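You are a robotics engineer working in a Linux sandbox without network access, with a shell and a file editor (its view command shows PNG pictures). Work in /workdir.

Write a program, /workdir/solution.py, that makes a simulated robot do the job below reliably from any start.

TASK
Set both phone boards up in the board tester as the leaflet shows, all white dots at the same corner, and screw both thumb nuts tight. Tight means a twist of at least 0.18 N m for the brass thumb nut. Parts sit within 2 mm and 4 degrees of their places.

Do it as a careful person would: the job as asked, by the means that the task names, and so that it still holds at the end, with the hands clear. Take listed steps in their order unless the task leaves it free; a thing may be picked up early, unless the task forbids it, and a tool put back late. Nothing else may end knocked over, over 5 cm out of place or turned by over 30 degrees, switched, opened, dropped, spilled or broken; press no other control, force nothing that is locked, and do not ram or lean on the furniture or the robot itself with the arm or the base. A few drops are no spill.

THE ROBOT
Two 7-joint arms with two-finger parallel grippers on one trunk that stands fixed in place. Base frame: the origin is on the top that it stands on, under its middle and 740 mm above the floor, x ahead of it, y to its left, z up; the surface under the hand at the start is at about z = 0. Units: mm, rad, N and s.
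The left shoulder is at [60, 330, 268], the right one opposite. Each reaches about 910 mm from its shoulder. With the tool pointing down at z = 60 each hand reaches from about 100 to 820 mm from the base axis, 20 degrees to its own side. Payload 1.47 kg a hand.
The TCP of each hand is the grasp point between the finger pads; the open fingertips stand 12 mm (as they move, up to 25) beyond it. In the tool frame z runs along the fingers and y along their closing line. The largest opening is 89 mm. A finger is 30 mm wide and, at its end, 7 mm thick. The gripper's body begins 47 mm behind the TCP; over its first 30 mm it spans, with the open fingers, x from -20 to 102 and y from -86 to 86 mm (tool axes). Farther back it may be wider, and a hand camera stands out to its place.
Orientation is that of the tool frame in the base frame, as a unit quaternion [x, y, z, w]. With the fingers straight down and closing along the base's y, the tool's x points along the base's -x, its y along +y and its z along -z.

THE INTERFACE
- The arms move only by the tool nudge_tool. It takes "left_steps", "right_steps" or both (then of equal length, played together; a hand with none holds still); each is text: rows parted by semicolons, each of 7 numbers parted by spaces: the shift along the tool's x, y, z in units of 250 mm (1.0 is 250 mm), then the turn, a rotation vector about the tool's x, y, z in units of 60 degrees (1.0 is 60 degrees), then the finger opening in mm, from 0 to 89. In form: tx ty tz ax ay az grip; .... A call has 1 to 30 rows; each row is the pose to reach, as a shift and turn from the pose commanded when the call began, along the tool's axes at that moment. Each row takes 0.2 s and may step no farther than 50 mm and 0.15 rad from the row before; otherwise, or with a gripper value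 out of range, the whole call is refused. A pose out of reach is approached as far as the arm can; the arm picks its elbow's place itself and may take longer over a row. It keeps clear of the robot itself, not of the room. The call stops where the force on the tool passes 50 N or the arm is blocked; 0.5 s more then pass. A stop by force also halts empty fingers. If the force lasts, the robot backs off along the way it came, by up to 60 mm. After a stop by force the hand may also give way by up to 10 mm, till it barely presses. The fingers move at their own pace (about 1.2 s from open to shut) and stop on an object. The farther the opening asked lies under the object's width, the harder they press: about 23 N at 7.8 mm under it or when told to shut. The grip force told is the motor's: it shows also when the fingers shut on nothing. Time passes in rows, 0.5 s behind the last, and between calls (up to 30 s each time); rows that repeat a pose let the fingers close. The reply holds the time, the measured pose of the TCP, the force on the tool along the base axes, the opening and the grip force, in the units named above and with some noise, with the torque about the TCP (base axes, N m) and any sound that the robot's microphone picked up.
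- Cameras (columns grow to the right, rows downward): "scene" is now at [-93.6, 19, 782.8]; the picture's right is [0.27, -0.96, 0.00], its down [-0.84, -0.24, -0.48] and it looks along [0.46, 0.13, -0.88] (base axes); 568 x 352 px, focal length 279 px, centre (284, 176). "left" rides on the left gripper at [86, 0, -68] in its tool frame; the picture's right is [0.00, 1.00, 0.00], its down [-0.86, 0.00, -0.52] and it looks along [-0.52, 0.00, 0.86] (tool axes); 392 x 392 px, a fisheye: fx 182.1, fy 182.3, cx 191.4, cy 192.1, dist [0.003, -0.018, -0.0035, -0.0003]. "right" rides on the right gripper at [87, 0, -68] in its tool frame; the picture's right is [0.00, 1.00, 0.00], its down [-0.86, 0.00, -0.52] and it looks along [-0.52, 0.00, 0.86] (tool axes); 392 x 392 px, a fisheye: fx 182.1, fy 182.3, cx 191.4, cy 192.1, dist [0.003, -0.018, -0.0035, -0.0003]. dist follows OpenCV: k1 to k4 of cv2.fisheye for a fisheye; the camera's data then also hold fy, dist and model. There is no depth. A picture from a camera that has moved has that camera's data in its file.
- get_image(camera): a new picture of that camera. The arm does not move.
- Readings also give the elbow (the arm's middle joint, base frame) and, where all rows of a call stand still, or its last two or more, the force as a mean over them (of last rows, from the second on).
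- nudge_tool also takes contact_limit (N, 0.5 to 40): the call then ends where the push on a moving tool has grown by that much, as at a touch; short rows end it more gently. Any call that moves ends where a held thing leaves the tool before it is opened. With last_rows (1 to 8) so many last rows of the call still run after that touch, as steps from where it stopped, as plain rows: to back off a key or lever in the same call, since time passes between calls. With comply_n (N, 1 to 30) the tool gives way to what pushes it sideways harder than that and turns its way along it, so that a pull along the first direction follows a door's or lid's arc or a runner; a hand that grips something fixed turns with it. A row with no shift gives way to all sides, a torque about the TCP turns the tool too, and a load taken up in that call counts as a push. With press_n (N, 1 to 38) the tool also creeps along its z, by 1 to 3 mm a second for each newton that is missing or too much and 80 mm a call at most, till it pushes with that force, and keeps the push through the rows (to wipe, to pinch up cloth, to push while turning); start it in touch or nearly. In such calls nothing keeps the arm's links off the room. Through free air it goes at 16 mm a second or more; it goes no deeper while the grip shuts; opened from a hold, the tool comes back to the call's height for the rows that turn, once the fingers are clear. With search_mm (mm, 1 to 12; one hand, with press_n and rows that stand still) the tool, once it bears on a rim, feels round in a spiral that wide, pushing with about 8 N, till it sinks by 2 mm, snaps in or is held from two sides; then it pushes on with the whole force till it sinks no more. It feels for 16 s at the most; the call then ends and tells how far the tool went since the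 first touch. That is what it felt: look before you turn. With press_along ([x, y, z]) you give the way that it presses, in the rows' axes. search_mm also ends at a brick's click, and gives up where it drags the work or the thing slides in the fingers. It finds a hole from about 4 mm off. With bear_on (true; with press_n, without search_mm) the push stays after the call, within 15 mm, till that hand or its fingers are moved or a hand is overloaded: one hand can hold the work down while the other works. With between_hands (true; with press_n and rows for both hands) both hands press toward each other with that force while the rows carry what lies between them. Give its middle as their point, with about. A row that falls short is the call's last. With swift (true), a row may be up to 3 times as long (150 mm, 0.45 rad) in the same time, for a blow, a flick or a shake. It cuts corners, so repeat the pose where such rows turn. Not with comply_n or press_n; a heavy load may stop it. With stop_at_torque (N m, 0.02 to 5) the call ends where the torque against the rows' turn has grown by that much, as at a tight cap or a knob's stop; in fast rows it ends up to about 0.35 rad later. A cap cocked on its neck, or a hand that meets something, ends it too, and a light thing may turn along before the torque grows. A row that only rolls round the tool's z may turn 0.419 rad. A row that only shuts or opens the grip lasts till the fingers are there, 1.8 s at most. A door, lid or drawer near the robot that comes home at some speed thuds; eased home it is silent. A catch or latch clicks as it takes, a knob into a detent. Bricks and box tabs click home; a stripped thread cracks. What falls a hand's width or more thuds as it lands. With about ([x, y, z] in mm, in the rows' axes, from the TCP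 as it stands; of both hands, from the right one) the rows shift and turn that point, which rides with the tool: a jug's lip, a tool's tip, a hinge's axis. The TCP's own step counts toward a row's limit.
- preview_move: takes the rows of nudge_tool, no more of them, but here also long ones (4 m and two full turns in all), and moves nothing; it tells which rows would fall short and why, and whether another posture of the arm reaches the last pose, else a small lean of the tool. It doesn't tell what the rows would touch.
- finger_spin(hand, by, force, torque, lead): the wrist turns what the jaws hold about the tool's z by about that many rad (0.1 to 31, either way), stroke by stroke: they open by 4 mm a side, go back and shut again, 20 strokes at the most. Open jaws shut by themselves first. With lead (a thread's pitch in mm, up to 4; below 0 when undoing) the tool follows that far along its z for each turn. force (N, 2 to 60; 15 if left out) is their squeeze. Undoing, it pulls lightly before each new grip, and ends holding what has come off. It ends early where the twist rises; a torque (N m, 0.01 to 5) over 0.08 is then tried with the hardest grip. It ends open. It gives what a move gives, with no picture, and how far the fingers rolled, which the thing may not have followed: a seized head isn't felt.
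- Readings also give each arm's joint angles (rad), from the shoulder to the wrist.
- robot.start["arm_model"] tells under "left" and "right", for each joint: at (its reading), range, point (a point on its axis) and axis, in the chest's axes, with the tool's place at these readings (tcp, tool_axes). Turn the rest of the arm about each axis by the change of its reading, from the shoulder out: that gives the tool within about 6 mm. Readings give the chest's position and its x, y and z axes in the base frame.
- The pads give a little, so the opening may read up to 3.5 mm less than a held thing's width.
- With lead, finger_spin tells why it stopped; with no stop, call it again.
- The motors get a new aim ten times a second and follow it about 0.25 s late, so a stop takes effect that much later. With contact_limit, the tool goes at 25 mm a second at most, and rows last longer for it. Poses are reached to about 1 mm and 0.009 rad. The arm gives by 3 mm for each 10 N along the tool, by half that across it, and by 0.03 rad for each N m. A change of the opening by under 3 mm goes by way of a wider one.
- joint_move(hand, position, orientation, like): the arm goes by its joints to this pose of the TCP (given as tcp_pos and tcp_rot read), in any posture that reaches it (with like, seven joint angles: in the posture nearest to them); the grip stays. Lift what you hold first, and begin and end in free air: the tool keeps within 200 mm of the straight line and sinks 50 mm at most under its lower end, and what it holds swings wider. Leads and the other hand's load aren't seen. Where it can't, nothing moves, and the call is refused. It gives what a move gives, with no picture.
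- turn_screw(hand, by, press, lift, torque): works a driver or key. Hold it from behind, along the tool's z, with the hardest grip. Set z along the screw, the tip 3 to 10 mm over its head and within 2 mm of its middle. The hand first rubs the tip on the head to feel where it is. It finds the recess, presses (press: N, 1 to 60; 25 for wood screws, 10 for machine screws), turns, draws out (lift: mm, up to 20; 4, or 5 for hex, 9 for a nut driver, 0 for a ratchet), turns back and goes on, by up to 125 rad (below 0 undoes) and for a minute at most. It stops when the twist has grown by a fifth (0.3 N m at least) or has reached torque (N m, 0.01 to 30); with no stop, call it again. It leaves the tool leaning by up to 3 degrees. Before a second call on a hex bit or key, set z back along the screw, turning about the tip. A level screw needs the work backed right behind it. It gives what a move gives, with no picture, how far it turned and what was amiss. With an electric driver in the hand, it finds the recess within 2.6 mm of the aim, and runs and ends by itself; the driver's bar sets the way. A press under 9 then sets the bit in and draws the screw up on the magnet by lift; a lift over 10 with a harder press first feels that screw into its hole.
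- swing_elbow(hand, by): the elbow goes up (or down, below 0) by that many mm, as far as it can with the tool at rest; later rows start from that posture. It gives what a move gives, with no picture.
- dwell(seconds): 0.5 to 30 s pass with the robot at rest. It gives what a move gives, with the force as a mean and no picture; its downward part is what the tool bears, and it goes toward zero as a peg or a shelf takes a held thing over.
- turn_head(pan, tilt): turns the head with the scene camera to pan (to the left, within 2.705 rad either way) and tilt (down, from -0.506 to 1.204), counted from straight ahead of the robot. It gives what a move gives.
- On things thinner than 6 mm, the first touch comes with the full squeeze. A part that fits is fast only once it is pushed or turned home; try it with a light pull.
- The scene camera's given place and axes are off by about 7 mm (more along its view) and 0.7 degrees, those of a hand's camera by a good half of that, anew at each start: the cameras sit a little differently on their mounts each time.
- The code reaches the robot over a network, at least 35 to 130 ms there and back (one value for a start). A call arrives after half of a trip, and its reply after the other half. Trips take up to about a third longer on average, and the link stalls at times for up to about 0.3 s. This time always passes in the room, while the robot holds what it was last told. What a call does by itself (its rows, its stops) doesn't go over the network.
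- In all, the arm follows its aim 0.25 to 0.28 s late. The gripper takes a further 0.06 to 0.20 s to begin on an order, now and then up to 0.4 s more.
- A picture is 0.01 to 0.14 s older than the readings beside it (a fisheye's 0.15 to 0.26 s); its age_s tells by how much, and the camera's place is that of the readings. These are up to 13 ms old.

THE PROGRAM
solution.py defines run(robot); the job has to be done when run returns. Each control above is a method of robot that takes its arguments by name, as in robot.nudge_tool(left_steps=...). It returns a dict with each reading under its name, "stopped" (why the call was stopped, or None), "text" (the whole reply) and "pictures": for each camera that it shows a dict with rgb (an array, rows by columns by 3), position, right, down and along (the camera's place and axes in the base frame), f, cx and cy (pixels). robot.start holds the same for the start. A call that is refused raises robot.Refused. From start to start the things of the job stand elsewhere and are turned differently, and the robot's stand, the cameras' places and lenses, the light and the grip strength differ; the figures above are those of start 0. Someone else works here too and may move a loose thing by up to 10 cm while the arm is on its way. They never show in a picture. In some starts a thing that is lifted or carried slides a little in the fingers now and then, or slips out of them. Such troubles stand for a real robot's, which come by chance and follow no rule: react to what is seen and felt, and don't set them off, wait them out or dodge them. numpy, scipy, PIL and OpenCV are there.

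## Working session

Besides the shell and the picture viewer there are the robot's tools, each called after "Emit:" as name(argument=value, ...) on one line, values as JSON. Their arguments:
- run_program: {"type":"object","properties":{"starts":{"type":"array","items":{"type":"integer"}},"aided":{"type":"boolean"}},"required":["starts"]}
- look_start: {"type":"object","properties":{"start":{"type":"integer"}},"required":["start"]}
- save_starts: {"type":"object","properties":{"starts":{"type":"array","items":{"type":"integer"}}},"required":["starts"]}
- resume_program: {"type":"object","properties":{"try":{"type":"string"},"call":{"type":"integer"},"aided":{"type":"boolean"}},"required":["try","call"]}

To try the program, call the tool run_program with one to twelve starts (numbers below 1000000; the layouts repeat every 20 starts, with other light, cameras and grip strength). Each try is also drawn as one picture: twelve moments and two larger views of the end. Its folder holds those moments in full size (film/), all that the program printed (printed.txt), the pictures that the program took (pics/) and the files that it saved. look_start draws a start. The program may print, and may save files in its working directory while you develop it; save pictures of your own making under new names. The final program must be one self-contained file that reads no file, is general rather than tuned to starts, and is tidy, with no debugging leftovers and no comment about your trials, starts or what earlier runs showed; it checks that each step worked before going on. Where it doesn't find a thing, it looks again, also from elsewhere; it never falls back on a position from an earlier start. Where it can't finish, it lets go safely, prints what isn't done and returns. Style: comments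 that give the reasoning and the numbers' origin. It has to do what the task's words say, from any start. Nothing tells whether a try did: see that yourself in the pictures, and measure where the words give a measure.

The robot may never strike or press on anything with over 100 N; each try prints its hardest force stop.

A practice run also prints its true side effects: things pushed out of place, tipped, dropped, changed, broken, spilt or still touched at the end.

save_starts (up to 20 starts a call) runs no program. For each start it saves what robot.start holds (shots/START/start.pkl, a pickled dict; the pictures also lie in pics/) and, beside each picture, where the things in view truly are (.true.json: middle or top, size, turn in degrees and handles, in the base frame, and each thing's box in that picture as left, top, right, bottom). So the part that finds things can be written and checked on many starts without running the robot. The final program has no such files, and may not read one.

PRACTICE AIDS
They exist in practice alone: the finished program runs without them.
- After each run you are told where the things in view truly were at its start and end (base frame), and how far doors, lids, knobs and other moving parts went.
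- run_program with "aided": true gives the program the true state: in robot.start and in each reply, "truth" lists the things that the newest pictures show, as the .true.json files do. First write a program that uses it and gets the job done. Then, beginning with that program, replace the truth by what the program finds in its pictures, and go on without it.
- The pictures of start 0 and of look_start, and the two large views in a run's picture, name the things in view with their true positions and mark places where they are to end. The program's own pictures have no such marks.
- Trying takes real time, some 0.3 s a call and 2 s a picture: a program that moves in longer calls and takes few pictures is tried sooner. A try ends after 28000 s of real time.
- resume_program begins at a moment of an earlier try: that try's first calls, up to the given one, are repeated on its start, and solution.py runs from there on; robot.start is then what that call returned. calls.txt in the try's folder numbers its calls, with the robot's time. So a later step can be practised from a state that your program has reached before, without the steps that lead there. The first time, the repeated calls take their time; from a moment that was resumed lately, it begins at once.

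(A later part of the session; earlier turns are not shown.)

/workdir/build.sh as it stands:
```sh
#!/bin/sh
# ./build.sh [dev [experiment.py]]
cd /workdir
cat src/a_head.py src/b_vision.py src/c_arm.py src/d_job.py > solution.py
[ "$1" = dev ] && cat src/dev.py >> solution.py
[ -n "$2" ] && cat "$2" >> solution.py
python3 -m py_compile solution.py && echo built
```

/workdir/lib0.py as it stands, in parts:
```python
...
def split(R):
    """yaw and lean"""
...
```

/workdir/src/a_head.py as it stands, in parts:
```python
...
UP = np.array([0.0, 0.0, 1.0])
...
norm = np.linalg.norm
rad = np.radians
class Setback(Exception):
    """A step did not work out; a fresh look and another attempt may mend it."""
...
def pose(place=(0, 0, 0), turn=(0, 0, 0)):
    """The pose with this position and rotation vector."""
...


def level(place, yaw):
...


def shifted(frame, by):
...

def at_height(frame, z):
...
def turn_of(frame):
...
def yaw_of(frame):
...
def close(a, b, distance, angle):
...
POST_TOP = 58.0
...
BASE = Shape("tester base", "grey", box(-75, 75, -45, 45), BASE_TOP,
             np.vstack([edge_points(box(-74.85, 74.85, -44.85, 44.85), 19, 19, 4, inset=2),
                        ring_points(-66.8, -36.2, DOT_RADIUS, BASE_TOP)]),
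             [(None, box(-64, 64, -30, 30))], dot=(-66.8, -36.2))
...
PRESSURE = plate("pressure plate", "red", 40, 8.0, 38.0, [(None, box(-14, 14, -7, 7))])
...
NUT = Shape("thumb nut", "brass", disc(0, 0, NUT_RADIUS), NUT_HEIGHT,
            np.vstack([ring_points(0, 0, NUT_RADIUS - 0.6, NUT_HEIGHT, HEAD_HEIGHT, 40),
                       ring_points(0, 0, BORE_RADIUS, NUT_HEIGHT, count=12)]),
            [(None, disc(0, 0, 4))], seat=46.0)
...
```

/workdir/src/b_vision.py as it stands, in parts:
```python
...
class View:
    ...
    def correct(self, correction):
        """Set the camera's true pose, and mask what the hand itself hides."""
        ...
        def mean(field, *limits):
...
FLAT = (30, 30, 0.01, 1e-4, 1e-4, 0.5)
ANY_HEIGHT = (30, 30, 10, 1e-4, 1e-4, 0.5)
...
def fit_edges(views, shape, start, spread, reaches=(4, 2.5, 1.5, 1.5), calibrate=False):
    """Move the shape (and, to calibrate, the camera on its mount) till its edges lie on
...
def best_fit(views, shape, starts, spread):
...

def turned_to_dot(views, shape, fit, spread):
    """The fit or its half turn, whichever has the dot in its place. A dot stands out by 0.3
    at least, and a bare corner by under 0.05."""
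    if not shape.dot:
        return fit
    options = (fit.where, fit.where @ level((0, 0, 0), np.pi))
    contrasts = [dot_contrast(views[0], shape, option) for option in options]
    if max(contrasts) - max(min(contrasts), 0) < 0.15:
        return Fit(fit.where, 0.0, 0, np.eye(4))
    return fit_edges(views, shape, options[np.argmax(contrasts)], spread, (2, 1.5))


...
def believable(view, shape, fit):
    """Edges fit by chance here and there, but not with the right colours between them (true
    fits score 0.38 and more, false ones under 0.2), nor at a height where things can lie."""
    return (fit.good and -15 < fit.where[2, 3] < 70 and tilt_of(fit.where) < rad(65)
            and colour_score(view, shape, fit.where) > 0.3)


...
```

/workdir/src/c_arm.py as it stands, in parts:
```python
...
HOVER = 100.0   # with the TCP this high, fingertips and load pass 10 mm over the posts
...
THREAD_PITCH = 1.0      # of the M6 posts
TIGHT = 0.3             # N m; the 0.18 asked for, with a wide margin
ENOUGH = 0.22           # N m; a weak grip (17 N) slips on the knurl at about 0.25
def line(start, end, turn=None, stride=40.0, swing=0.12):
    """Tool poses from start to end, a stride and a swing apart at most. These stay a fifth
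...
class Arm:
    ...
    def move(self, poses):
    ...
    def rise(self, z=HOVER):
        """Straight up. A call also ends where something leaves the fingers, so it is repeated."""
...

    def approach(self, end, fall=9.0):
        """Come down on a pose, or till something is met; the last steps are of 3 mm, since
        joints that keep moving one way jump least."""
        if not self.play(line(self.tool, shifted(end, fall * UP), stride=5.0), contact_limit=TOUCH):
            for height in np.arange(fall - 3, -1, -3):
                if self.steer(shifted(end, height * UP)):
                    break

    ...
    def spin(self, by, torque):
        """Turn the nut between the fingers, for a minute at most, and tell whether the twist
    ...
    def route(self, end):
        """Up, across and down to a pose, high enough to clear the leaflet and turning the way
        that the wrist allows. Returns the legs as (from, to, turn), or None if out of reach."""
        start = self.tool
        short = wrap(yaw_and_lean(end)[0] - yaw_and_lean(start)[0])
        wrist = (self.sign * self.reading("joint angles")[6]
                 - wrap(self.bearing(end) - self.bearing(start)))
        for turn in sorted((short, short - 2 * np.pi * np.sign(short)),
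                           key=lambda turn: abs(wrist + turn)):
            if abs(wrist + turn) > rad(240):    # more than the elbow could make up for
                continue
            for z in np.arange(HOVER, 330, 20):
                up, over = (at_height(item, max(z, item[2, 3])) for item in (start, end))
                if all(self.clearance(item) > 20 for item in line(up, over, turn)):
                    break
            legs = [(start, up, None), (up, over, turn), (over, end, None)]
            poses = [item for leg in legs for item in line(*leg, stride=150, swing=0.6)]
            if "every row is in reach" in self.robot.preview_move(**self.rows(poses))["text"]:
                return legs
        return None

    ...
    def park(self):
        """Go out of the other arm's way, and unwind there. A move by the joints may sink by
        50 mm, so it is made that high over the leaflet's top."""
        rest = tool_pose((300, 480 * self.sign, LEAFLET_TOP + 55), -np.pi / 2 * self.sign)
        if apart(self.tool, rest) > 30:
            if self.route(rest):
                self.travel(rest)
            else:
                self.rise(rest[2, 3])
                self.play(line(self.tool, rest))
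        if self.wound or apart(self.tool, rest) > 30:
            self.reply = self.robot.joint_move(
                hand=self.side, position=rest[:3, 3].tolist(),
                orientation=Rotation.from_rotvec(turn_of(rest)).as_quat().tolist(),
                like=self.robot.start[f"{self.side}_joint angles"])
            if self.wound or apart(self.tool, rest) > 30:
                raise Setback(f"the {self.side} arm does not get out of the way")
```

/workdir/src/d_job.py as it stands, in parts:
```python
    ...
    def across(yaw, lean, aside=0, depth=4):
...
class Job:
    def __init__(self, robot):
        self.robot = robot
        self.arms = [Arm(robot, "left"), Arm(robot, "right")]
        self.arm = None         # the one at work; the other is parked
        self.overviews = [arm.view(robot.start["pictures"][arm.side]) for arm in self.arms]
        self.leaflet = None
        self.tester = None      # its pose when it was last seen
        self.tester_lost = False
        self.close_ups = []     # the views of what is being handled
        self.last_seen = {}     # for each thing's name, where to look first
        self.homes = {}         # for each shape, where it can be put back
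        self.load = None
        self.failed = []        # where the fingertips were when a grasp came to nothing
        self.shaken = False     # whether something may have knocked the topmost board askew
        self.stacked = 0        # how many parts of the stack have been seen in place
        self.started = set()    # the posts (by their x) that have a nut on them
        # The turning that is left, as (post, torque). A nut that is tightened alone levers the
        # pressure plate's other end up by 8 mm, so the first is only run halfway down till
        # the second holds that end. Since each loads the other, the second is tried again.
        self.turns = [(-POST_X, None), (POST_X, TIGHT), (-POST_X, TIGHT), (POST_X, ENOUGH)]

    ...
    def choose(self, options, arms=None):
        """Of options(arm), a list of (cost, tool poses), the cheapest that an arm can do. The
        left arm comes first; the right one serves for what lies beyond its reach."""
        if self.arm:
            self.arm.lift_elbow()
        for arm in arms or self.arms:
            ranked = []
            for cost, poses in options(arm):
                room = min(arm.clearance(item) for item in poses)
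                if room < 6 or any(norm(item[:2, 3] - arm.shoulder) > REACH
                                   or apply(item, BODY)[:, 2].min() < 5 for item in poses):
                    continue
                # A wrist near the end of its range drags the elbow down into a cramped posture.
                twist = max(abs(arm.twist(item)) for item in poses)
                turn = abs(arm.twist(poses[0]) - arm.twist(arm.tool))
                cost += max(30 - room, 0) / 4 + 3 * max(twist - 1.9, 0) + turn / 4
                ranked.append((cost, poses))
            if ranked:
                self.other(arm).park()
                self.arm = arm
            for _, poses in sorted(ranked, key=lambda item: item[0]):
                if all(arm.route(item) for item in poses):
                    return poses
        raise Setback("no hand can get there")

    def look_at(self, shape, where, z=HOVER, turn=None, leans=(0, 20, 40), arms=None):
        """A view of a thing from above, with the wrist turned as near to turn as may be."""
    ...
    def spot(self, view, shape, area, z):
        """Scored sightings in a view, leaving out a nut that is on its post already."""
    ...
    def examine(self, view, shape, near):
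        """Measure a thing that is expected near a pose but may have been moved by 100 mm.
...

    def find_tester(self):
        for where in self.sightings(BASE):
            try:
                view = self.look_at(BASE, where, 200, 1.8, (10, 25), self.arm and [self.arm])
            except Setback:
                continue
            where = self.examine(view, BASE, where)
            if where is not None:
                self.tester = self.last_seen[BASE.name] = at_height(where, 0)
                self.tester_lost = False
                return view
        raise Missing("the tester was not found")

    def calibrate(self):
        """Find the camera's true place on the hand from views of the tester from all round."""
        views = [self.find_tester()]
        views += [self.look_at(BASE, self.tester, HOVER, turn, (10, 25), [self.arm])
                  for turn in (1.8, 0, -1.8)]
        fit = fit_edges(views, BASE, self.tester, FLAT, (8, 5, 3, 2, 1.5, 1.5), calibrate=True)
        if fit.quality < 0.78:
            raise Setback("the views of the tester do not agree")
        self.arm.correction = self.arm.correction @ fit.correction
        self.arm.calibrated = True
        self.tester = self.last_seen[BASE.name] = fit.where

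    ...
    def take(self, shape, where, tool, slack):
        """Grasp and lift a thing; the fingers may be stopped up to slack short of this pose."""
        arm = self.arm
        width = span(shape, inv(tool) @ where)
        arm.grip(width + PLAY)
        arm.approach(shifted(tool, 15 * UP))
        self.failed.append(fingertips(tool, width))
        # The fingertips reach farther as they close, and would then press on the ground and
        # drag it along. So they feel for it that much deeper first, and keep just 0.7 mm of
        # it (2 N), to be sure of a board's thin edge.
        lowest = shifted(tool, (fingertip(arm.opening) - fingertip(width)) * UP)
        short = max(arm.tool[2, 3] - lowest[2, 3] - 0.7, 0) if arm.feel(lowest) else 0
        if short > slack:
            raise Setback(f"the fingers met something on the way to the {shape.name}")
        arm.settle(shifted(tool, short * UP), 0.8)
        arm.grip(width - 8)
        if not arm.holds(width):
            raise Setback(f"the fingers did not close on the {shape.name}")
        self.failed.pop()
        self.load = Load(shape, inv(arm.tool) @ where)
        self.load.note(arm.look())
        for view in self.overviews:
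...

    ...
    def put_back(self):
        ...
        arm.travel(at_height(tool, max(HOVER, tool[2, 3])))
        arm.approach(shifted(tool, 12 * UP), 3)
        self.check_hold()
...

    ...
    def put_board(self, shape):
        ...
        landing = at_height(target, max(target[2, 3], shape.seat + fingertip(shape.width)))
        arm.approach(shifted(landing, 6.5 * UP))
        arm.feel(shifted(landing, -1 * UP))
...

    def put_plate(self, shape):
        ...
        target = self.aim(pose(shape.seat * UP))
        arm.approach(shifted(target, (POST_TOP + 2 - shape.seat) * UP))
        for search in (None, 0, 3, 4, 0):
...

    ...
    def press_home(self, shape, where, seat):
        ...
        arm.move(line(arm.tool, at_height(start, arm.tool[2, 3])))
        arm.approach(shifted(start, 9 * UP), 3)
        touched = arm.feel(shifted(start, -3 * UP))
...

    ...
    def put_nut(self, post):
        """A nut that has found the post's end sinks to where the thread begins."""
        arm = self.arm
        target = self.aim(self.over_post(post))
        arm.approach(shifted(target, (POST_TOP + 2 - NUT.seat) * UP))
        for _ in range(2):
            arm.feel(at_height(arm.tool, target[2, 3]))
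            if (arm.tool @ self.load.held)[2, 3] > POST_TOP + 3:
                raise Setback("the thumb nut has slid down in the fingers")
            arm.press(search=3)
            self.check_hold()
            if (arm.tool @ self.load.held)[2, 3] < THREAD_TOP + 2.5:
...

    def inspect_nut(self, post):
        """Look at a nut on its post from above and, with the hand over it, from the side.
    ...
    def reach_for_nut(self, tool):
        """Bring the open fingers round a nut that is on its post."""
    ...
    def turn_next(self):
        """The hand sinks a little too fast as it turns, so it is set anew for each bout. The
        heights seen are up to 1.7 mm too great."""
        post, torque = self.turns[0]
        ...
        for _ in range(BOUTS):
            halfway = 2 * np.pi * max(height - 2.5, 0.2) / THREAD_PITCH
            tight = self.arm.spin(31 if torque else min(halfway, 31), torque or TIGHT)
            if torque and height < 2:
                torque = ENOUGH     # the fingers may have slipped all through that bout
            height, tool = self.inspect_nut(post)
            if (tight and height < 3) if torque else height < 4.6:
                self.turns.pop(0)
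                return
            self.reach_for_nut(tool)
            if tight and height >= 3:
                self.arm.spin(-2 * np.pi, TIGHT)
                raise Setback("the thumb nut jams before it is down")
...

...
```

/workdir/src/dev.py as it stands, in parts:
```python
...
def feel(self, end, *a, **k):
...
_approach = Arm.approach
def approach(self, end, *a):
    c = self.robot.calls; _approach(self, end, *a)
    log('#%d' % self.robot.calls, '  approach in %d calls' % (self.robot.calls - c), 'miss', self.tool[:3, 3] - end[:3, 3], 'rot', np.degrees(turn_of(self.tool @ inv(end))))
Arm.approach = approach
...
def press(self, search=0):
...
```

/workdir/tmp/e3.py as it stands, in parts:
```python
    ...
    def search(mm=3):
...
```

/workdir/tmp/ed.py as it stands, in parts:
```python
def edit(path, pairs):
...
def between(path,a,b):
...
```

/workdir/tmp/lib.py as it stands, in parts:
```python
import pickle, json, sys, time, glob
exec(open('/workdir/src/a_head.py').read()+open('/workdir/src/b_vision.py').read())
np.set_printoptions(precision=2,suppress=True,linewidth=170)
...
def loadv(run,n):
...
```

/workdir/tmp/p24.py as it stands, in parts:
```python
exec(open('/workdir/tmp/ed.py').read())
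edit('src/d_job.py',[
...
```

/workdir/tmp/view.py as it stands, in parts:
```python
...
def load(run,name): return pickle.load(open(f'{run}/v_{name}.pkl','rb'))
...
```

```bash
cd /workdir; cat > tmp/t41.py <<'E'
from lib import *
import re
rows=[]
for f in sorted(glob.glob('/workdir/runs/02[0-2]_*/printed.txt')):
    run=f.split('/')[-2]; lines=open(f).read().split('\n'); looks=[]; tester=None
    for l in lines:
        m=re.search(r'>> inspect_nut (\S+)',l)
        if m: post=float(m.group(1)); looks=[]
        m=re.search(r' look (\d+) ',l)
        if m: looks.append(int(m.group(1)))
        m=re.search(r'fit_edges tester base \[(\S+) (\S+) (\S+)\] yaw (\S+)',l)
        if m: tester=level((float(m.group(1)),float(m.group(2)),0),rad(float(m.group(4))))
        m=re.search(r'<< nut height (\S+) TRUE.* z \[(\S+),',l)
        if m:
            true=float(m.group(2))-46; views=[loadv(run,n) for n in looks[-2:]]
            p=fit_edges(views,PRESSURE,tester@pose(38*UP),ANY_HEIGHT); b=fit_edges(views,BASE,tester,ANY_HEIGHT)
            tp=[t for t in views[1].truth if 'pressure' in t['name']]
            h=float(m.group(1))
            rows.append((h-true,p.where[2,3]-38,b.where[2,3]))
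            print(run,post,'true',true,'err %.2f'%(h-true),'plate %.2f q %.2f'%(p.where[2,3]-38,p.quality),'base %.2f q %.2f'%(b.where[2,3],b.quality),tp[0]['foot_top_z'] if tp else '')
r=np.array(rows); print(r.mean(0),r.std(0),(r[:,0]-r[:,1]).std(),(r[:,0]-r[:,2]).std(), r[:,0].min(), r[:,0].max())
E
python3 tmp/t41.py | awk 'NR%3==0 || /^\[/' | tail -45
```

```text
020_start24 -48.0 true 0.0 err 0.12 plate 2.20 q 0.54 base 0.31 q 0.78 [36.0, 54.0]
020_start24 48.0 true 1.0 err 0.24 plate -0.02 q 0.67 base 0.10 q 0.93 [38.0, 47.0]
020_start25 -48.0 true 3.0 err 0.93 plate 0.77 q 0.73 base 0.07 q 0.84 [38.0, 46.0]
020_start25 48.0 true 6.0 err 1.42 plate 3.24 q 0.50 base 0.18 q 0.80 [37.0, 53.0]
020_start25 48.0 true 1.0 err 1.17 plate 1.03 q 0.64 base 0.17 q 0.80 [38.0, 48.0]
020_start25 -48.0 true 0.0 err 1.68 plate 0.86 q 0.63 base -0.06 q 0.86 [38.0, 47.0]
020_start35 -48.0 true 0.0 err 0.39 plate 1.61 q 0.76 base 0.28 q 0.86 [38.0, 49.0]
020_start35 48.0 true 1.0 err 0.65 plate 0.35 q 0.66 base 0.20 q 0.79 [38.0, 47.0]
020_start35 -48.0 true 0.0 err 0.16 plate 0.57 q 0.72 base 0.32 q 0.88 [38.0, 47.0]
020_start35 -48.0 true 0.0 err -0.32 plate 0.47 q 0.72 base 0.14 q 0.88 [38.0, 47.0]
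020_start37 -48.0 true 0.0 err -0.64 plate 1.12 q 0.52 base 0.29 q 0.86 [36.0, 56.0]
021_start21 48.0 true 0.0 err 0.16 plate 0.99 q 0.64 base -0.14 q 0.75 [38.0, 49.0]
021_start21 -48.0 true 1.0 err -0.59 plate -0.06 q 0.65 base 0.11 q 0.83 [38.0, 47.0]
021_start21 48.0 true 0.0 err 0.26 plate -0.40 q 0.68 base 0.06 q 0.80 [38.0, 46.0]
021_start22 48.0 true 0.0 err -0.22 plate 1.84 q 0.58 base 0.32 q 0.82 [38.0, 49.0]
021_start22 48.0 true 0.0 err -0.02 plate 0.49 q 0.67 base 0.24 q 0.81 [38.0, 47.0]
021_start26 48.0 true 3.0 err 0.18 plate -0.59 q 0.61 base -0.17 q 0.90 [38.0, 46.0]
021_start26 -48.0 true 3.0 err -0.10 plate 0.87 q 0.53 base -0.01 q 0.74 [38.0, 49.0]
021_start26 48.0 true 0.0 err 0.39 plate -0.21 q 0.58 base -0.16 q 0.88 [38.0, 46.0]
021_start27 48.0 true 0.0 err 0.51 plate 1.69 q 0.70 base 0.32 q 0.85 [37.0, 49.0]
021_start27 48.0 true 0.0 err 0.71 plate 0.60 q 0.69 base 0.23 q 0.89 [38.0, 46.0]
021_start28 48.0 true 3.0 err -0.33 plate -0.80 q 0.70 base -0.06 q 0.87 [38.0, 46.0]
021_start28 -48.0 true 3.0 err 0.07 plate 3.27 q 0.61 base -0.24 q 0.88 [37.0, 49.0]
021_start28 48.0 true 0.0 err -0.09 plate -0.79 q 0.69 base 0.12 q 0.86 [38.0, 46.0]
021_start35 48.0 true 3.0 err 0.60 plate -0.05 q 0.62 base -0.02 q 0.76 [38.0, 46.0]
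021_start35 -48.0 true 1.0 err -0.75 plate 0.49 q 0.71 base 0.19 q 0.89 [38.0, 47.0]
021_start35 48.0 true 0.0 err 0.99 plate 0.13 q 0.61 base -0.11 q 0.80 [38.0, 46.0]
021_start37 48.0 true 3.0 err -0.63 plate -0.48 q 0.62 base 0.04 q 0.80 [38.0, 46.0]
021_start37 -48.0 true 3.0 err -0.23 plate -0.39 q 0.65 base 0.30 q 0.88 [38.0, 49.0]
022_start23 48.0 true 3.0 err 0.40 plate -0.47 q 0.69 base -0.01 q 0.89 [38.0, 46.0]
022_start23 -48.0 true 0.0 err 0.23 plate 1.54 q 0.53 base 0.30 q 0.89 [38.0, 46.0]
022_start29 -48.0 true 3.0 err 1.47 plate 1.51 q 0.59 base 0.56 q 0.87 [38.0, 46.0]
022_start29 48.0 true 0.0 err 1.92 plate 2.87 q 0.72 base 0.22 q 0.88 [38.0, 49.0]
022_start29 -48.0 true 0.0 err 1.77 plate 1.15 q 0.51 base 0.32 q 0.79 [38.0, 46.0]
022_start30 -48.0 true 3.0 err 1.08 plate 0.71 q 0.78 base 0.25 q 0.81 [38.0, 46.0]
022_start30 -48.0 true 3.0 err 1.24 plate 2.10 q 0.67 base -0.20 q 0.69 [37.0, 49.0]
022_start30 48.0 true 0.0 err 0.68 plate 0.37 q 0.62 base 0.12 q 0.79 [38.0, 46.0]
022_start31 48.0 true 3.0 err 0.27 plate -0.04 q 0.72 base 0.13 q 0.90 [38.0, 46.0]
022_start31 48.0 true 0.0 err -0.31 plate 0.64 q 0.66 base -0.22 q 0.91 [37.0, 49.0]
022_start31 -48.0 true 0.0 err 0.03 plate -0.47 q 0.69 base -0.19 q 0.80 [38.0, 46.0]
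022_start36 -48.0 true 3.0 err 0.02 plate -0.19 q 0.83 base 0.10 q 0.87 [38.0, 46.0]
[0.35 0.82 0.09] [0.61 1.13 0.19] 1.0204396126572621 0.5942736817633253 -0.75 2.2
```

```bash
cd /workdir; cat tmp/ed.py; for f in a_head b_vision c_arm d_job dev; do cp src/$f.py tmp/${f}_022.py; done
cat > tmp/p23.py <<'E'
exec(open('/workdir/tmp/ed.py').read())
edit('src/c_arm.py', [
('''        self.leaflet = None

    def reading''', '''        self.leaflet = None
        self.barred = []        # poses that it could not get down to

    def reading'''),
('''    def approach(self, end, fall=9.0):
        """Come down on a pose, or till something is met; the last steps are of 3 mm, since
        joints that keep moving one way jump least."""
        if not self.play''', '''    def reaches(self, poses):
        return "every row is in reach" in self.robot.preview_move(**self.rows(poses))["text"]

    def move_joints(self, end, like):
        """Go to a pose in the posture nearest to these joint angles. The tool may sink by
        50 mm on the way."""
        self.reply = self.robot.joint_move(
            hand=self.side, position=end[:3, 3].tolist(), like=like,
            orientation=Rotation.from_rotvec(turn_of(end)).as_quat().tolist())

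    def make_way(self, end):
        """Make sure that the arm can get down to a pose. Near its own foot it folds up and
        the elbow has to swing out sideways; to the inner side (third joint over 0) it meets
        the trunk, and only a move by the joints brings it across."""
        here, angles = self.tool, list(self.reading("joint angles"))
        if self.reaches(line(here, end, stride=20)):
            return
        if norm(here[:2, 3] - self.shoulder) < 260 and angles[2] > 0:
            angles[2] = angles[4] = -1.0
            self.rise(here[2, 3] + 50)
            self.move_joints(self.tool, angles)
            self.move(line(self.tool, here, stride=15))
            if self.reaches(line(self.tool, end, stride=20)):
                return
        self.barred.append(end)
        raise Setback(f"the {self.side} arm cannot get down there")

    def approach(self, end, over=0.0, fall=9.0):
        """Come down till so far over a pose, or till something is met; the last steps are of
        3 mm, since joints that keep moving one way jump least."""
        self.make_way(end)
        end = shifted(end, over * UP)
        if not self.play'''),
('''            poses = [item for leg in legs for item in line(*leg, stride=150, swing=0.6)]
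            if "every row is in reach" in self.robot.preview_move(**self.rows(poses))["text"]:
''', '''            if self.reaches([item for leg in legs for item in line(*leg, stride=150, swing=0.6)]):
'''),
('''        """Go out of the other arm's way, and unwind there. A move by the joints may sink by
        50 mm, so it is made that high over the leaflet's top."""''',
 '''        """Go out of the other arm's way, and unwind there, well over the leaflet's top."""'''),
('''            self.reply = self.robot.joint_move(
                hand=self.side, position=rest[:3, 3].tolist(),
                orientation=Rotation.from_rotvec(turn_of(rest)).as_quat().tolist(),
                like=self.robot.start[f"{self.side}_joint angles"])
''', '''            self.move_joints(rest, self.robot.start[f"{self.side}_joint angles"])
'''),
])
edit('src/b_vision.py', [
('''def turned_to_dot(views''', '''def camera_shift(views, shape, near):
    """A first guess at how far the camera sits from its given place, and the pose of a thing
    that lies flat: each view has the thing displaced by just that much."""
    starts = [shifted(near, (x, y, 0)) for x in (-9, 0, 9) for y in (-9, 0, 9)]
    places = [best_fit([view], shape, starts, ANY_HEIGHT).where[:3, 3] for view in views]
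    terms = [np.c_[np.eye(3, 2), -view.camera[:3, :3]] for view in views]
    x = least_squares(lambda x: np.vstack(terms) @ x - np.concatenate(places),
                      np.r_[near[:2, 3], 0, 0, 0], loss="soft_l1").x
    return pose(x[2:]), level((*x[:2], 0), yaw_of(near))


def turned_to_dot(views'''),
])
edit('src/d_job.py', [
('''        fit = fit_edges(views, BASE, self.tester, FLAT, (8, 5, 3, 2, 1.5, 1.5), calibrate=True)
        if fit.quality < 0.78:
            raise Setback("the views of the tester do not agree")
        self.arm.correction = self.arm.correction @ fit.correction
''', '''        shift, where = camera_shift(views, BASE, self.tester)
        for view in views:
            view.correct(shift)
        fit = fit_edges(views, BASE, where, FLAT, (5, 3, 2, 1.5, 1.5), calibrate=True)
        if fit.quality < 0.78:
            raise Setback("the views of the tester do not agree")
        self.arm.correction = shift @ fit.correction
'''),
('''                cost += max(30 - room, 0) / 4 + 3 * max(twist - 1.9, 0) + turn / 4
''', '''                cost += max(30 - room, 0) / 4 + 3 * max(twist - 1.9, 0) + turn / 4
                cost += 20 * sum(close(item, bar, 15, 0.4) for item in poses for bar in arm.barred)
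'''),
("arm.approach(shifted(tool, 15 * UP))", "arm.approach(tool, 15)"),
("arm.approach(shifted(tool, 12 * UP), 3)", "arm.approach(tool, 12, fall=3)"),
("arm.approach(shifted(landing, 6.5 * UP))", "arm.approach(landing, 6.5)"),
("arm.approach(shifted(target, (POST_TOP + 2 - shape.seat) * UP))", "arm.approach(target, POST_TOP + 2 - shape.seat)"),
("arm.approach(shifted(start, 9 * UP), 3)", "arm.approach(start, 9, fall=3)"),
('''        """A nut that has found the post's end sinks to where the thread begins."""''',
 '''        """A nut that has found the post's end sinks to where the thread begins. Feeling round
        with one that is on already would drag the tester along, so it is first just pressed."""'''),
('''        arm.approach(shifted(target, (POST_TOP + 2 - NUT.seat) * UP))
        for _ in range(2):
            arm.feel(at_height(arm.tool, target[2, 3]))
            if (arm.tool @ self.load.held)[2, 3] > POST_TOP + 3:
                raise Setback("the thumb nut has slid down in the fingers")
            arm.press(search=3)
''', '''        arm.approach(target, POST_TOP + 2 - NUT.seat)
        for search in (0, 3, 3):
            arm.feel(at_height(arm.tool, target[2, 3]))
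            if (arm.tool @ self.load.held)[2, 3] > POST_TOP + 3:
                raise Setback("the thumb nut was stopped over its post")
            arm.press(search)
'''),
('''        """The hand sinks a little too fast as it turns, so it is set anew for each bout. The
        heights seen are up to 1.7 mm too great."""''',
 '''        """The hand sinks a little too fast as it turns, so it is set anew for each bout. The
        heights seen are from 0.8 mm too small to 2.2 too great."""'''),
('''            halfway = 2 * np.pi * max(height - 2.5, 0.2) / THREAD_PITCH
            tight = self.arm.spin(31 if torque else min(halfway, 31), torque or TIGHT)
            if torque and height < 2:
                torque = ENOUGH     # the fingers may have slipped all through that bout
            height, tool = self.inspect_nut(post)
            if (tight and height < 3) if torque else height < 4.6:
                self.turns.pop(0)
                return
            self.reach_for_nut(tool)
            if tight and height >= 3:
''', '''            halfway = 2 * np.pi * max(height - 3, 0.2) / THREAD_PITCH
            tight = self.arm.spin(31 if torque else min(halfway, 31), torque or TIGHT)
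            before, (height, tool) = height, self.inspect_nut(post)
            if (tight and height < 4) if torque else height < 4.6:
                self.turns.pop(0)
                return
            if torque and before - 1.2 < height < 4:
                torque = ENOUGH     # it hardly sinks any more, so the fingers slip on it
            self.reach_for_nut(tool)
            if tight:
'''),
])
edit('src/dev.py', [
('''def approach(self, end, *a):
    c = self.robot.calls; _approach(self, end, *a)
''', '''def approach(self, end, over=0.0, **k):
    c = self.robot.calls; _approach(self, end, over, **k); end = shifted(end, over * UP)
'''),
])
E
python3 tmp/p23.py; ./build.sh dev
cat > tmp/t42.py <<'E'
from lib import *
import re
for f in sorted(glob.glob('/workdir/runs/02[0-2]_*/printed.txt')):
    run=f.split('/')[-2]; lines=open(f).read().split('\n'); looks=[]; on=False
    for l in lines:
        if '>> calibrate' in l: looks=[]; on=True
        m=re.search(r' look (\d+) ',l)
        if m: looks.append(int(m.group(1)))
        m=re.search(r'fit_edges tester base \[(\S+) (\S+) (\S+)\] yaw (\S+).* q (\S+)',l)
        if m and on and 'corr' not in l: tester=level((float(m.group(1)),float(m.group(2)),0),rad(float(m.group(4))))
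        if m and on and 'corr' in l:
            on=False
            views=[loadv(run,n) for n in looks[-4:]]; t=time.time()
            shift,where=camera_shift(views,BASE,tester)
            for v in views: v.correct(shift)
            fit=fit_edges(views,BASE,where,FLAT,(5,3,2,1.5,1.5),calibrate=True); c=shift@fit.correction
            print(run,'shift',shift[:3,3],'new',c[:3,3],np.degrees(turn_of(c)),'q %.2f'%fit.quality,fit.where[:2,3],'| old q',m.group(5),m.group(1),m.group(2),l.split('corr')[1],'%.1fs'%(time.time()-t))
E
python3 tmp/t42.py
```

```text
def edit(path, pairs):
    s=open(path).read()
    for a,b in pairs:
        assert s.count(a)==1,(path,s.count(a),a)
        s=s.replace(a,b)
    open(path,'w').write(s)
def between(path,a,b):
    s=open(path).read(); i=s.index(a); return s[i:s.index(b,i)]
builtTraceback (most recent call last):
  File "/workdir/tmp/t42.py", line 14, in <module>
    shift,where=camera_shift(views,BASE,tester)
                                        ^^^^^^
NameError: name 'tester' is not defined
```

```bash
cd /workdir; sed -i "s/m=re.search(r'fit_edges tester base/m=re.search(r'(?:fit_edges|measure) tester base/" tmp/t42.py; python3 tmp/t42.py
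```

```text
020_start24 shift [ -2.84  -0.   -10.77] new [ -4.93  -0.16 -10.88] [-0.29  0.36  0.27] q 0.97 [399.88 205.03] | old q 0.97 399.88 205.03  [ -4.93  -0.16 -10.88] [-0.29  0.36  0.27] 1.4s
020_start25 shift [-3.27  2.85  6.44] new [-4.02  1.68  6.34] [-0.35  0.18  0.23] q 0.98 [399.    79.63] | old q 0.98 399.00 79.63  [-4.03  1.66  6.33] [-0.36  0.18  0.24] 1.0s
020_start35 shift [-0.53  2.03 -1.15] new [-1.07  2.07 -1.  ] [ 0.01  0.19 -0.28] q 0.97 [298.81 171.89] | old q 0.97 298.82 171.89  [-1.07  2.07 -0.98] [ 0.01  0.19 -0.27] 0.9s
020_start37 shift [-0.48 -1.54  6.49] new [ 0.09 -0.84  6.59] [ 0.19 -0.14 -0.17] q 0.96 [335.05 132.72] | old q 0.96 335.05 132.72  [ 0.09 -0.83  6.59] [ 0.2  -0.14 -0.17] 1.1s
021_start21 shift [-1.74  1.07 -9.59] new [-1.11 -0.57 -9.92] [-0.31 -0.15  0.1 ] q 0.98 [305.44  62.44] | old q 0.98 305.44 62.44  [-1.12 -0.57 -9.9 ] [-0.3  -0.15  0.12] 1.1s
021_start22 shift [ 1.51 -0.68  4.67] new [1.81 0.06 4.83] [ 0.19 -0.01 -0.32] q 0.98 [132.86  95.61] | old q 0.98 132.86 95.61  [1.8  0.06 4.83] [ 0.19 -0.01 -0.32] 1.0s
021_start26 shift [4.8  2.36 3.34] new [4.27 0.47 3.07] [-0.55  0.15  0.04] q 0.98 [331.31 228.88] | old q 0.98 331.31 228.88  [4.25 0.46 3.07] [-0.55  0.16  0.04] 1.3s
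021_start27 shift [-1.08  3.72  1.3 ] new [-0.57  2.12  1.16] [-0.45 -0.13 -0.01] q 0.96 [416.68  72.8 ] | old q 0.97 416.68 72.80  [-0.56  2.11  1.16] [-0.46 -0.13 -0.01] 1.0s
021_start28 shift [ 0.96 -2.03  5.08] new [ 0.21 -4.38  4.98] [-0.64  0.3  -0.44] q 0.94 [368.57 118.97] | old q 0.94 368.56 118.98  [ 0.22 -4.39  4.98] [-0.65  0.3  -0.43] 1.1s
021_start35 shift [-0.57  1.94 -1.15] new [-0.8   1.88 -1.  ] [-0.01  0.09 -0.15] q 0.95 [298.68 171.87] | old q 0.95 298.68 171.87  [-0.79  1.88 -0.98] [-0.01  0.09 -0.15] 1.0s
021_start36 shift [0.4  1.18 0.  ] new [0.18 1.65 0.15] [0.14 0.04 0.08] q 0.98 [241.19 188.68] | old q 0.98 241.19 188.68  [0.18 1.65 0.15] [0.14 0.04 0.08] 0.9s
021_start37 shift [-0.37 -1.53  6.31] new [-0.01 -0.98  6.47] [ 0.16 -0.08 -0.19] q 0.96 [335.03 132.65] | old q 0.96 335.03 132.65  [-0.01 -0.98  6.47] [ 0.16 -0.08 -0.19] 1.4s
022_start23 shift [4.26 4.27 2.79] new [3.57 4.83 2.86] [ 0.15  0.21 -0.08] q 0.96 [267.65 105.03] | old q 0.69 265.32 113.25  [10.16  5.25  2.75] [ 0.53 -5.09 10.25] 0.9s
022_start23 shift [4.21 4.14 2.65] new [3.73 4.66 2.77] [0.14 0.09 0.2 ] q 0.97 [267.72 105.11] | old q 0.67 265.88 109.85  [6.12 3.57 2.59] [ 0.03 -2.54  6.63] 0.9s
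022_start23 shift [4.18 4.27 2.78] new [3.83 4.58 2.94] [0.09 0.07 0.12] q 0.96 [267.66 105.13] | old q 0.96 267.66 105.13  [3.82 4.58 2.94] [0.09 0.08 0.12] 1.0s
022_start29 shift [-0.88  2.69  6.68] new [-1.17 -0.11  6.02] [-0.25 -0.22  0.09] q 0.96 [332.75 158.6 ] | old q 0.96 332.75 158.60  [-1.16 -0.12  6.02] [-0.26 -0.22  0.09] 1.0s
022_start30 shift [-0.78 -0.24  7.83] new [-0.63 -0.62  7.89] [-0.11  0.03 -0.26] q 0.98 [373.53  97.43] | old q 0.98 373.53 97.43  [-0.62 -0.61  7.89] [-0.11  0.03 -0.26] 1.0s
022_start31 shift [ 0.31  4.26 -1.92] new [-1.73  1.89 -2.37] [-0.34  0.12 -0.22] q 0.98 [438.15 241.7 ] | old q 0.98 438.15 241.70  [-1.73  1.86 -2.34] [-0.34  0.12 -0.2 ] 1.0s
022_start36 shift [0.39 1.1  0.07] new [0.24 1.65 0.24] [ 0.16  0.07 -0.13] q 0.98 [241.17 188.75] | old q 0.98 241.17 188.75  [0.24 1.65 0.24] [ 0.16  0.07 -0.13] 1.3s
022_start36 shift [2.04 0.64 2.12] new [0.15 1.11 2.12] [ 0.13  0.6  -0.34] q 0.96 [241.37 188.4 ] | old q 0.96 241.37 188.40  [0.14 1.11 2.12] [ 0.13  0.6  -0.34] 1.2s
```

```bash
cd /workdir; cat > tmp/t43.py <<'E'
from lib import *
exec(open('/workdir/src/c_arm.py').read()+open('/workdir/src/d_job.py').read())
class J(Job):
    def __init__(s): s.started=set()
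    def allowed(s,p): return np.ones(p.shape[:2],bool)
job=J()
for run,c,xy in (('022_start23',(3.6,4.8,2.9),(267,105)),('022_start31',(-1.7,1.9,-2.4),(438,242))):
  for d in ((0,0,18),(0,0,-18),(8,0,14),(-8,0,-14),(0,8,14),(0,-8,14),(0,8,-14),(0,-8,-14),(9,9,0)):
    views=[loadv(run,n) for n in (1,2,3,4)]
    for v in views: v.given=v.given@pose(np.array(c)-d); v.correct(np.eye(4))
    w=job.examine(views[0],BASE,level((*xy,0),0))
    if w is None: print(run,d,'not found'); continue
    shift,where=camera_shift(views,BASE,at_height(w,0) if len(sys.argv)<2 else w)
    for v in views: v.correct(shift)
    fit=fit_edges(views,BASE,where,FLAT,(5,3,2,1.5,1.5),calibrate=True); cc=shift@fit.correction
    print(run,d,'first',w[:3,3],'shift',shift[:3,3],'new',cc[:3,3],'q %.2f'%fit.quality,fit.where[:2,3])
E
python3 tmp/t43.py; echo; python3 tmp/t43.py z
```

```text
022_start23 (0, 0, 18) first [270.27 110.35  17.  ] shift [-0.39  2.64 12.96] new [-0.04  0.05 17.95] q 0.96 [267.65 105.03]
022_start23 (0, 0, -18) not found
022_start23 (8, 0, 14) first [262.9  113.81  13.14] shift [6.12 2.25 9.18] new [ 7.95  0.05 13.95] q 0.96 [267.65 105.03]
022_start23 (-8, 0, -14) first [270.01  96.22 -12.94] shift [-5.44  2.25 -6.61] new [ -6.95   5.31 -11.51] q 0.71 [266.27  97.57]
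022_start23 (0, 8, 14) first [273.59 115.1    9.  ] shift [ 2.75  4.94 12.38] new [-0.03  8.01 13.96] q 0.96 [267.64 105.03]
022_start23 (0, -8, 14) first [265.18 103.17  17.  ] shift [-0.05 -3.4   4.74] new [-0.03 -7.96 13.94] q 0.96 [267.65 105.03]
022_start23 (0, 8, -14) not found
022_start23 (0, -8, -14) first [259.16  94.82 -10.04] shift [ -0.97  -3.55 -11.91] new [  3.05  -3.38 -12.48] q 0.77 [264.59 103.69]
022_start23 (9, 9, 0) first [264.02 117.07  -3.18] shift [3.88 5.06 1.38] new [10.5   7.57 -0.56] q 0.66 [264.62 112.32]
022_start31 (0, 0, 18) first [437.57 249.9   17.  ] shift [-2.3   0.46 17.56] new [-0.04 -0.04 18.03] q 0.98 [438.16 241.69]
022_start31 (0, 0, -18) not found
022_start31 (8, 0, 14) first [429.66 248.21  12.14] shift [ 8.61  1.59 14.54] new [ 7.97 -0.02 14.03] q 0.98 [438.15 241.69]
022_start31 (-8, 0, -14) first [445.9  238.37 -13.92] shift [-5.11 -1.44 -6.78] new [ -3.7   -0.39 -13.83] q 0.92 [439.23 240.26]
022_start31 (0, 8, 14) first [437.6  255.72   9.  ] shift [-4.91  4.84 11.85] new [-16.13   8.86  14.07] q 0.76 [432.   245.17]
022_start31 (0, -8, 14) first [437.62 241.14  17.  ] shift [ 0.39 -4.33  8.97] new [-0.03 -8.03 14.03] q 0.98 [438.15 241.69]
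022_start31 (0, 8, -14) not found
022_start31 (0, -8, -14) first [437.96 230.81 -11.1 ] shift [  1.76  -2.24 -11.91] new [  1.81  -6.59 -13.24] q 0.79 [438.58 238.87]
022_start31 (9, 9, 0) first [428.7  251.6   -4.15] shift [ 6.88 -0.31 -3.74] new [ 2.23 -0.08 -3.6 ] q 0.65 [436.5  253.31]

022_start23 (0, 0, 18) first [270.27 110.35  17.  ] shift [ 0.65 -0.52 17.88] new [-0.03  0.03 17.96] q 0.96 [267.65 105.03]
022_start23 (0, 0, -18) not found
022_start23 (8, 0, 14) first [262.9  113.81  13.14] shift [ 5.31 -1.12 13.64] new [ 7.95  0.03 13.95] q 0.96 [267.65 105.03]
022_start23 (-8, 0, -14) first [270.01  96.22 -12.94] shift [ -2.59   0.09 -13.42] new [-14.59  -2.74 -14.23] q 0.78 [272.26 101.33]
022_start23 (0, 8, 14) first [273.59 115.1    9.  ] shift [ 0.82  2.27 11.83] new [-4.07  2.83 12.21] q 0.77 [270.6  107.13]
022_start23 (0, -8, 14) first [265.18 103.17  17.  ] shift [ 0.65 -8.52 13.87] new [-0.03 -7.97 13.96] q 0.96 [267.65 105.03]
022_start23 (0, 8, -14) not found
022_start23 (0, -8, -14) first [259.16  94.82 -10.04] shift [ -0.8   -2.79 -11.82] new [  6.     1.61 -10.46] q 0.77 [260.84 102.74]
022_start23 (9, 9, 0) first [264.02 117.07  -3.18] shift [ 3.35  5.73 -1.44] new [10.47  7.59 -0.59] q 0.66 [264.62 112.32]
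022_start31 (0, 0, 18) first [437.57 249.9   17.  ] shift [-2.22 -0.61 17.32] new [-0.04 -0.05 18.03] q 0.98 [438.16 241.69]
022_start31 (0, 0, -18) not found
022_start31 (8, 0, 14) first [429.66 248.21  12.14] shift [ 6.79 -1.71 12.85] new [ 7.96 -0.05 14.04] q 0.98 [438.16 241.69]
022_start31 (-8, 0, -14) first [445.9  238.37 -13.92] shift [ -7.35   4.46 -12.75] new [ -3.69  -0.39 -13.85] q 0.92 [439.23 240.26]
022_start31 (0, 8, 14) first [437.6  255.72   9.  ] shift [-4.49 -0.1  10.7 ] new [-4.71 -0.62 10.84] q 0.60 [432.9  250.14]
022_start31 (0, -8, 14) first [437.62 241.14  17.  ] shift [ 0.25 -6.82 14.04] new [-0.03 -8.03 14.03] q 0.98 [438.15 241.69]
022_start31 (0, 8, -14) not found
022_start31 (0, -8, -14) first [437.96 230.81 -11.1 ] shift [  4.23  -2.58 -12.36] new [ 12.03  -2.85 -12.42] q 0.73 [440.84 238.57]
022_start31 (9, 9, 0) first [428.7  251.6   -4.15] shift [ 5.53  5.94 -1.67] new [-7.14  9.85  0.08] q 0.76 [432.   245.17]
```

```bash
cd /workdir; cat > tmp/p24.py <<'E'
exec(open('/workdir/tmp/ed.py').read())
edit('src/b_vision.py', [
(between('src/b_vision.py', 'def camera_shift', 'def turned_to_dot'), '''def camera_shift(views, shape, near):
    """A first guess at how far the camera sits from its given place, and the pose of a thing
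    that lies on the mat: each view has the thing displaced by just that much."""
    x, y, z = near[:3, 3]
    places = []
    for view in views:
        found = spot(view, shape, (x - 130, x + 130, y - 130, y + 130), z + shape.top,
                     lambda _: True)
        rough = level((found[0][1] if found else near)[:3, 3], yaw_of(near))
        starts = [rough @ pose(step) for step in np.vstack([np.eye(3), -np.eye(3)]) * 4]
        places.append(best_fit([view], shape, starts, ANY_HEIGHT).where[:3, 3])
    terms = np.vstack([np.c_[np.eye(3, 2), -view.camera[:3, :3]] for view in views])
    best = least_squares(lambda guess: terms @ guess - np.concatenate(places), [x, y, 0, 0, 0],
                         loss="soft_l1").x
    return pose(best[2:]), level((*best[:2], 0), yaw_of(near))


'''),
("-15 < fit.where[2, 3] < 70", "-25 < fit.where[2, 3] < 70"),
])
edit('src/d_job.py', [
('''    def find_tester(self):
''', '''    def find_tester(self):
        """Returns a view of the tester from high over it, and its pose as that has it."""
'''),
('''                self.tester_lost = False
                return view
''', '''                self.tester_lost = False
                return view, where
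'''),
('''        views = [self.find_tester()]
        views += [self.look_at(BASE, self.tester, HOVER, turn, (10, 25), [self.arm])
                  for turn in (1.8, 0, -1.8)]
        shift, where = camera_shift(views, BASE, self.tester)
''', '''        first, where = self.find_tester()
        views = [first] + [self.look_at(BASE, self.tester, HOVER, turn, (10, 25), [self.arm])
                           for turn in (1.8, 0, -1.8)]
        shift, where = camera_shift(views, BASE, where)
'''),
('''        if fit.quality < 0.78:
''', '''        if fit.quality < 0.84:      # a right fit scores 0.94 and more, a wrong one up to 0.79
'''),
])
E
python3 tmp/p24.py; ./build.sh dev; python3 tmp/t43.py z; python3 tmp/t42.py | cut -c1-150
```

```text
built
022_start23 (0, 0, 18) first [270.27 110.35  17.  ] shift [ 0.66 -0.52 17.88] new [-0.03  0.03 17.96] q 0.96 [267.65 105.03]
022_start23 (0, 0, -18) first [262.66  99.69 -16.67] shift [  0.66  -0.53 -18.11] new [ -0.03   0.03 -18.04] q 0.96 [267.65 105.03]
022_start23 (8, 0, 14) first [262.9  113.81  13.14] shift [ 8.65 -0.52 13.88] new [ 7.97  0.03 13.96] q 0.96 [267.65 105.03]
022_start23 (-8, 0, -14) first [270.01  96.22 -12.94] shift [ -7.34  -0.53 -14.11] new [ -8.03   0.03 -14.04] q 0.96 [267.65 105.03]
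022_start23 (0, 8, 14) first [273.59 115.1    9.  ] shift [ 0.66  7.47 13.89] new [-0.03  8.03 13.96] q 0.96 [267.65 105.03]
022_start23 (0, -8, 14) first [265.18 103.17  17.  ] shift [ 0.65 -8.52 13.87] new [-0.03 -7.97 13.96] q 0.96 [267.65 105.03]
022_start23 (0, 8, -14) first [267.85 106.93 -15.85] shift [  0.66   7.47 -14.11] new [ -0.03   8.03 -14.04] q 0.96 [267.65 105.03]
022_start23 (0, -8, -14) first [259.16  94.82 -10.04] shift [  0.66  -8.53 -14.11] new [ -0.03  -7.97 -14.04] q 0.96 [267.65 105.03]
022_start23 (9, 9, 0) first [264.02 117.07  -3.18] shift [ 9.66  8.47 -0.11] new [ 8.97  9.03 -0.04] q 0.96 [267.65 105.03]
022_start31 (0, 0, 18) first [437.57 249.9   17.  ] shift [ 0.27  1.19 18.02] new [-0.03 -0.03 18.03] q 0.98 [438.15 241.69]
022_start31 (0, 0, -18) first [437.93 236.85 -17.69] shift [  0.27   1.19 -17.99] new [ -0.03  -0.03 -17.97] q 0.98 [438.15 241.69]
022_start31 (8, 0, 14) first [429.66 248.21  12.14] shift [ 8.27  1.2  14.  ] new [ 7.97 -0.03 14.03] q 0.98 [438.15 241.69]
022_start31 (-8, 0, -14) first [445.9  238.37 -13.92] shift [ -7.73   1.19 -13.99] new [ -8.03  -0.03 -13.97] q 0.98 [438.15 241.69]
022_start31 (0, 8, 14) first [437.6  255.72   9.  ] shift [ 0.27  9.19 14.02] new [-0.03  7.97 14.03] q 0.98 [438.15 241.69]
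022_start31 (0, -8, 14) first [437.62 241.14  17.  ] shift [ 0.25 -6.82 14.05] new [-0.03 -8.03 14.03] q 0.98 [438.15 241.69]
022_start31 (0, 8, -14) first [437.83 245.75 -16.82] shift [  0.27   9.19 -13.99] new [ -0.03   7.97 -13.97] q 0.98 [438.15 241.69]
022_start31 (0, -8, -14) first [437.96 230.81 -11.1 ] shift [  0.27  -6.8  -13.99] new [ -0.03  -8.03 -13.97] q 0.98 [438.15 241.69]
022_start31 (9, 9, 0) first [428.7  251.6   -4.15] shift [ 9.27 10.19  0.01] new [8.97 8.97 0.03] q 0.98 [438.15 241.69]
020_start24 shift [ -3.4    0.9  -10.73] new [ -4.93  -0.16 -10.88] [-0.29  0.36  0.27] q 0.97 [399.88 205.03] | old q 0.97 399.88 205.03  [ -4.93  -0
020_start25 shift [-3.27  2.85  6.44] new [-4.02  1.68  6.34] [-0.35  0.18  0.23] q 0.98 [399.    79.63] | old q 0.98 399.00 79.63  [-4.03  1.66  6.33
020_start35 shift [-0.53  2.03 -1.15] new [-1.07  2.07 -1.  ] [ 0.01  0.19 -0.28] q 0.97 [298.81 171.89] | old q 0.97 298.82 171.89  [-1.07  2.07 -0.9
020_start37 shift [-0.48 -1.54  6.49] new [ 0.09 -0.84  6.59] [ 0.19 -0.14 -0.17] q 0.96 [335.05 132.72] | old q 0.96 335.05 132.72  [ 0.09 -0.83  6.5
021_start21 shift [-1.62  0.61 -9.95] new [-1.12 -0.57 -9.92] [-0.31 -0.15  0.1 ] q 0.98 [305.44  62.44] | old q 0.98 305.44 62.44  [-1.12 -0.57 -9.9 
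021_start22 shift [ 1.51 -0.68  4.67] new [1.81 0.06 4.83] [ 0.19 -0.01 -0.32] q 0.98 [132.86  95.61] | old q 0.98 132.86 95.61  [1.8  0.06 4.83] [ 0.
021_start26 shift [4.8  2.36 3.34] new [4.27 0.47 3.07] [-0.55  0.15  0.04] q 0.98 [331.31 228.88] | old q 0.98 331.31 228.88  [4.25 0.46 3.07] [-0.55
021_start27 shift [-1.09  3.72  1.3 ] new [-0.57  2.12  1.16] [-0.45 -0.13 -0.01] q 0.96 [416.68  72.8 ] | old q 0.97 416.68 72.80  [-0.56  2.11  1.16
021_start28 shift [ 0.96 -2.03  5.08] new [ 0.21 -4.38  4.98] [-0.64  0.3  -0.44] q 0.94 [368.57 118.97] | old q 0.94 368.56 118.98  [ 0.22 -4.39  4.9
021_start35 shift [-0.57  1.94 -1.15] new [-0.8   1.88 -1.  ] [-0.01  0.09 -0.15] q 0.95 [298.68 171.87] | old q 0.95 298.68 171.87  [-0.79  1.88 -0.9
021_start36 shift [0.4  1.18 0.  ] new [0.18 1.65 0.15] [0.14 0.04 0.08] q 0.98 [241.19 188.68] | old q 0.98 241.19 188.68  [0.18 1.65 0.15] [0.14 0.0
021_start37 shift [-0.37 -1.53  6.31] new [-0.01 -0.98  6.47] [ 0.16 -0.08 -0.19] q 0.96 [335.03 132.65] | old q 0.96 335.03 132.65  [-0.01 -0.98  6.4
022_start23 shift [4.26 4.27 2.79] new [3.57 4.83 2.86] [ 0.15  0.21 -0.08] q 0.96 [267.65 105.03] | old q 0.69 265.32 113.25  [10.16  5.25  2.75] [ 0
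022_start23 shift [4.21 4.14 2.64] new [3.73 4.66 2.77] [0.14 0.09 0.2 ] q 0.97 [267.72 105.11] | old q 0.67 265.88 109.85  [6.12 3.57 2.59] [ 0.03 -2
022_start23 shift [4.18 4.27 2.78] new [3.83 4.58 2.94] [0.09 0.07 0.12] q 0.96 [267.66 105.13] | old q 0.96 267.66 105.13  [3.82 4.58 2.94] [0.09 0.0
022_start29 shift [-1.89  0.74  6.01] new [-1.19 -0.11  6.02] [-0.26 -0.21  0.09] q 0.96 [332.75 158.6 ] | old q 0.96 332.75 158.60  [-1.16 -0.12  6.0
022_start30 shift [-0.78 -0.24  7.83] new [-0.63 -0.62  7.89] [-0.11  0.03 -0.26] q 0.98 [373.53  97.43] | old q 0.98 373.53 97.43  [-0.62 -0.61  7.89
022_start31 shift [-1.43  3.09 -2.38] new [-1.73  1.87 -2.37] [-0.34  0.12 -0.22] q 0.98 [438.15 241.69] | old q 0.98 438.15 241.70  [-1.73  1.86 -2.3
022_start36 shift [0.39 1.1  0.07] new [0.24 1.65 0.24] [ 0.16  0.07 -0.13] q 0.98 [241.17 188.75] | old q 0.98 241.17 188.75  [0.24 1.65 0.24] [ 0.16
022_start36 shift [2.04 0.64 2.13] new [0.15 1.11 2.12] [ 0.13  0.6  -0.34] q 0.96 [241.37 188.4 ] | old q 0.96 241.37 188.40  [0.14 1.11 2.12] [ 0.13
```

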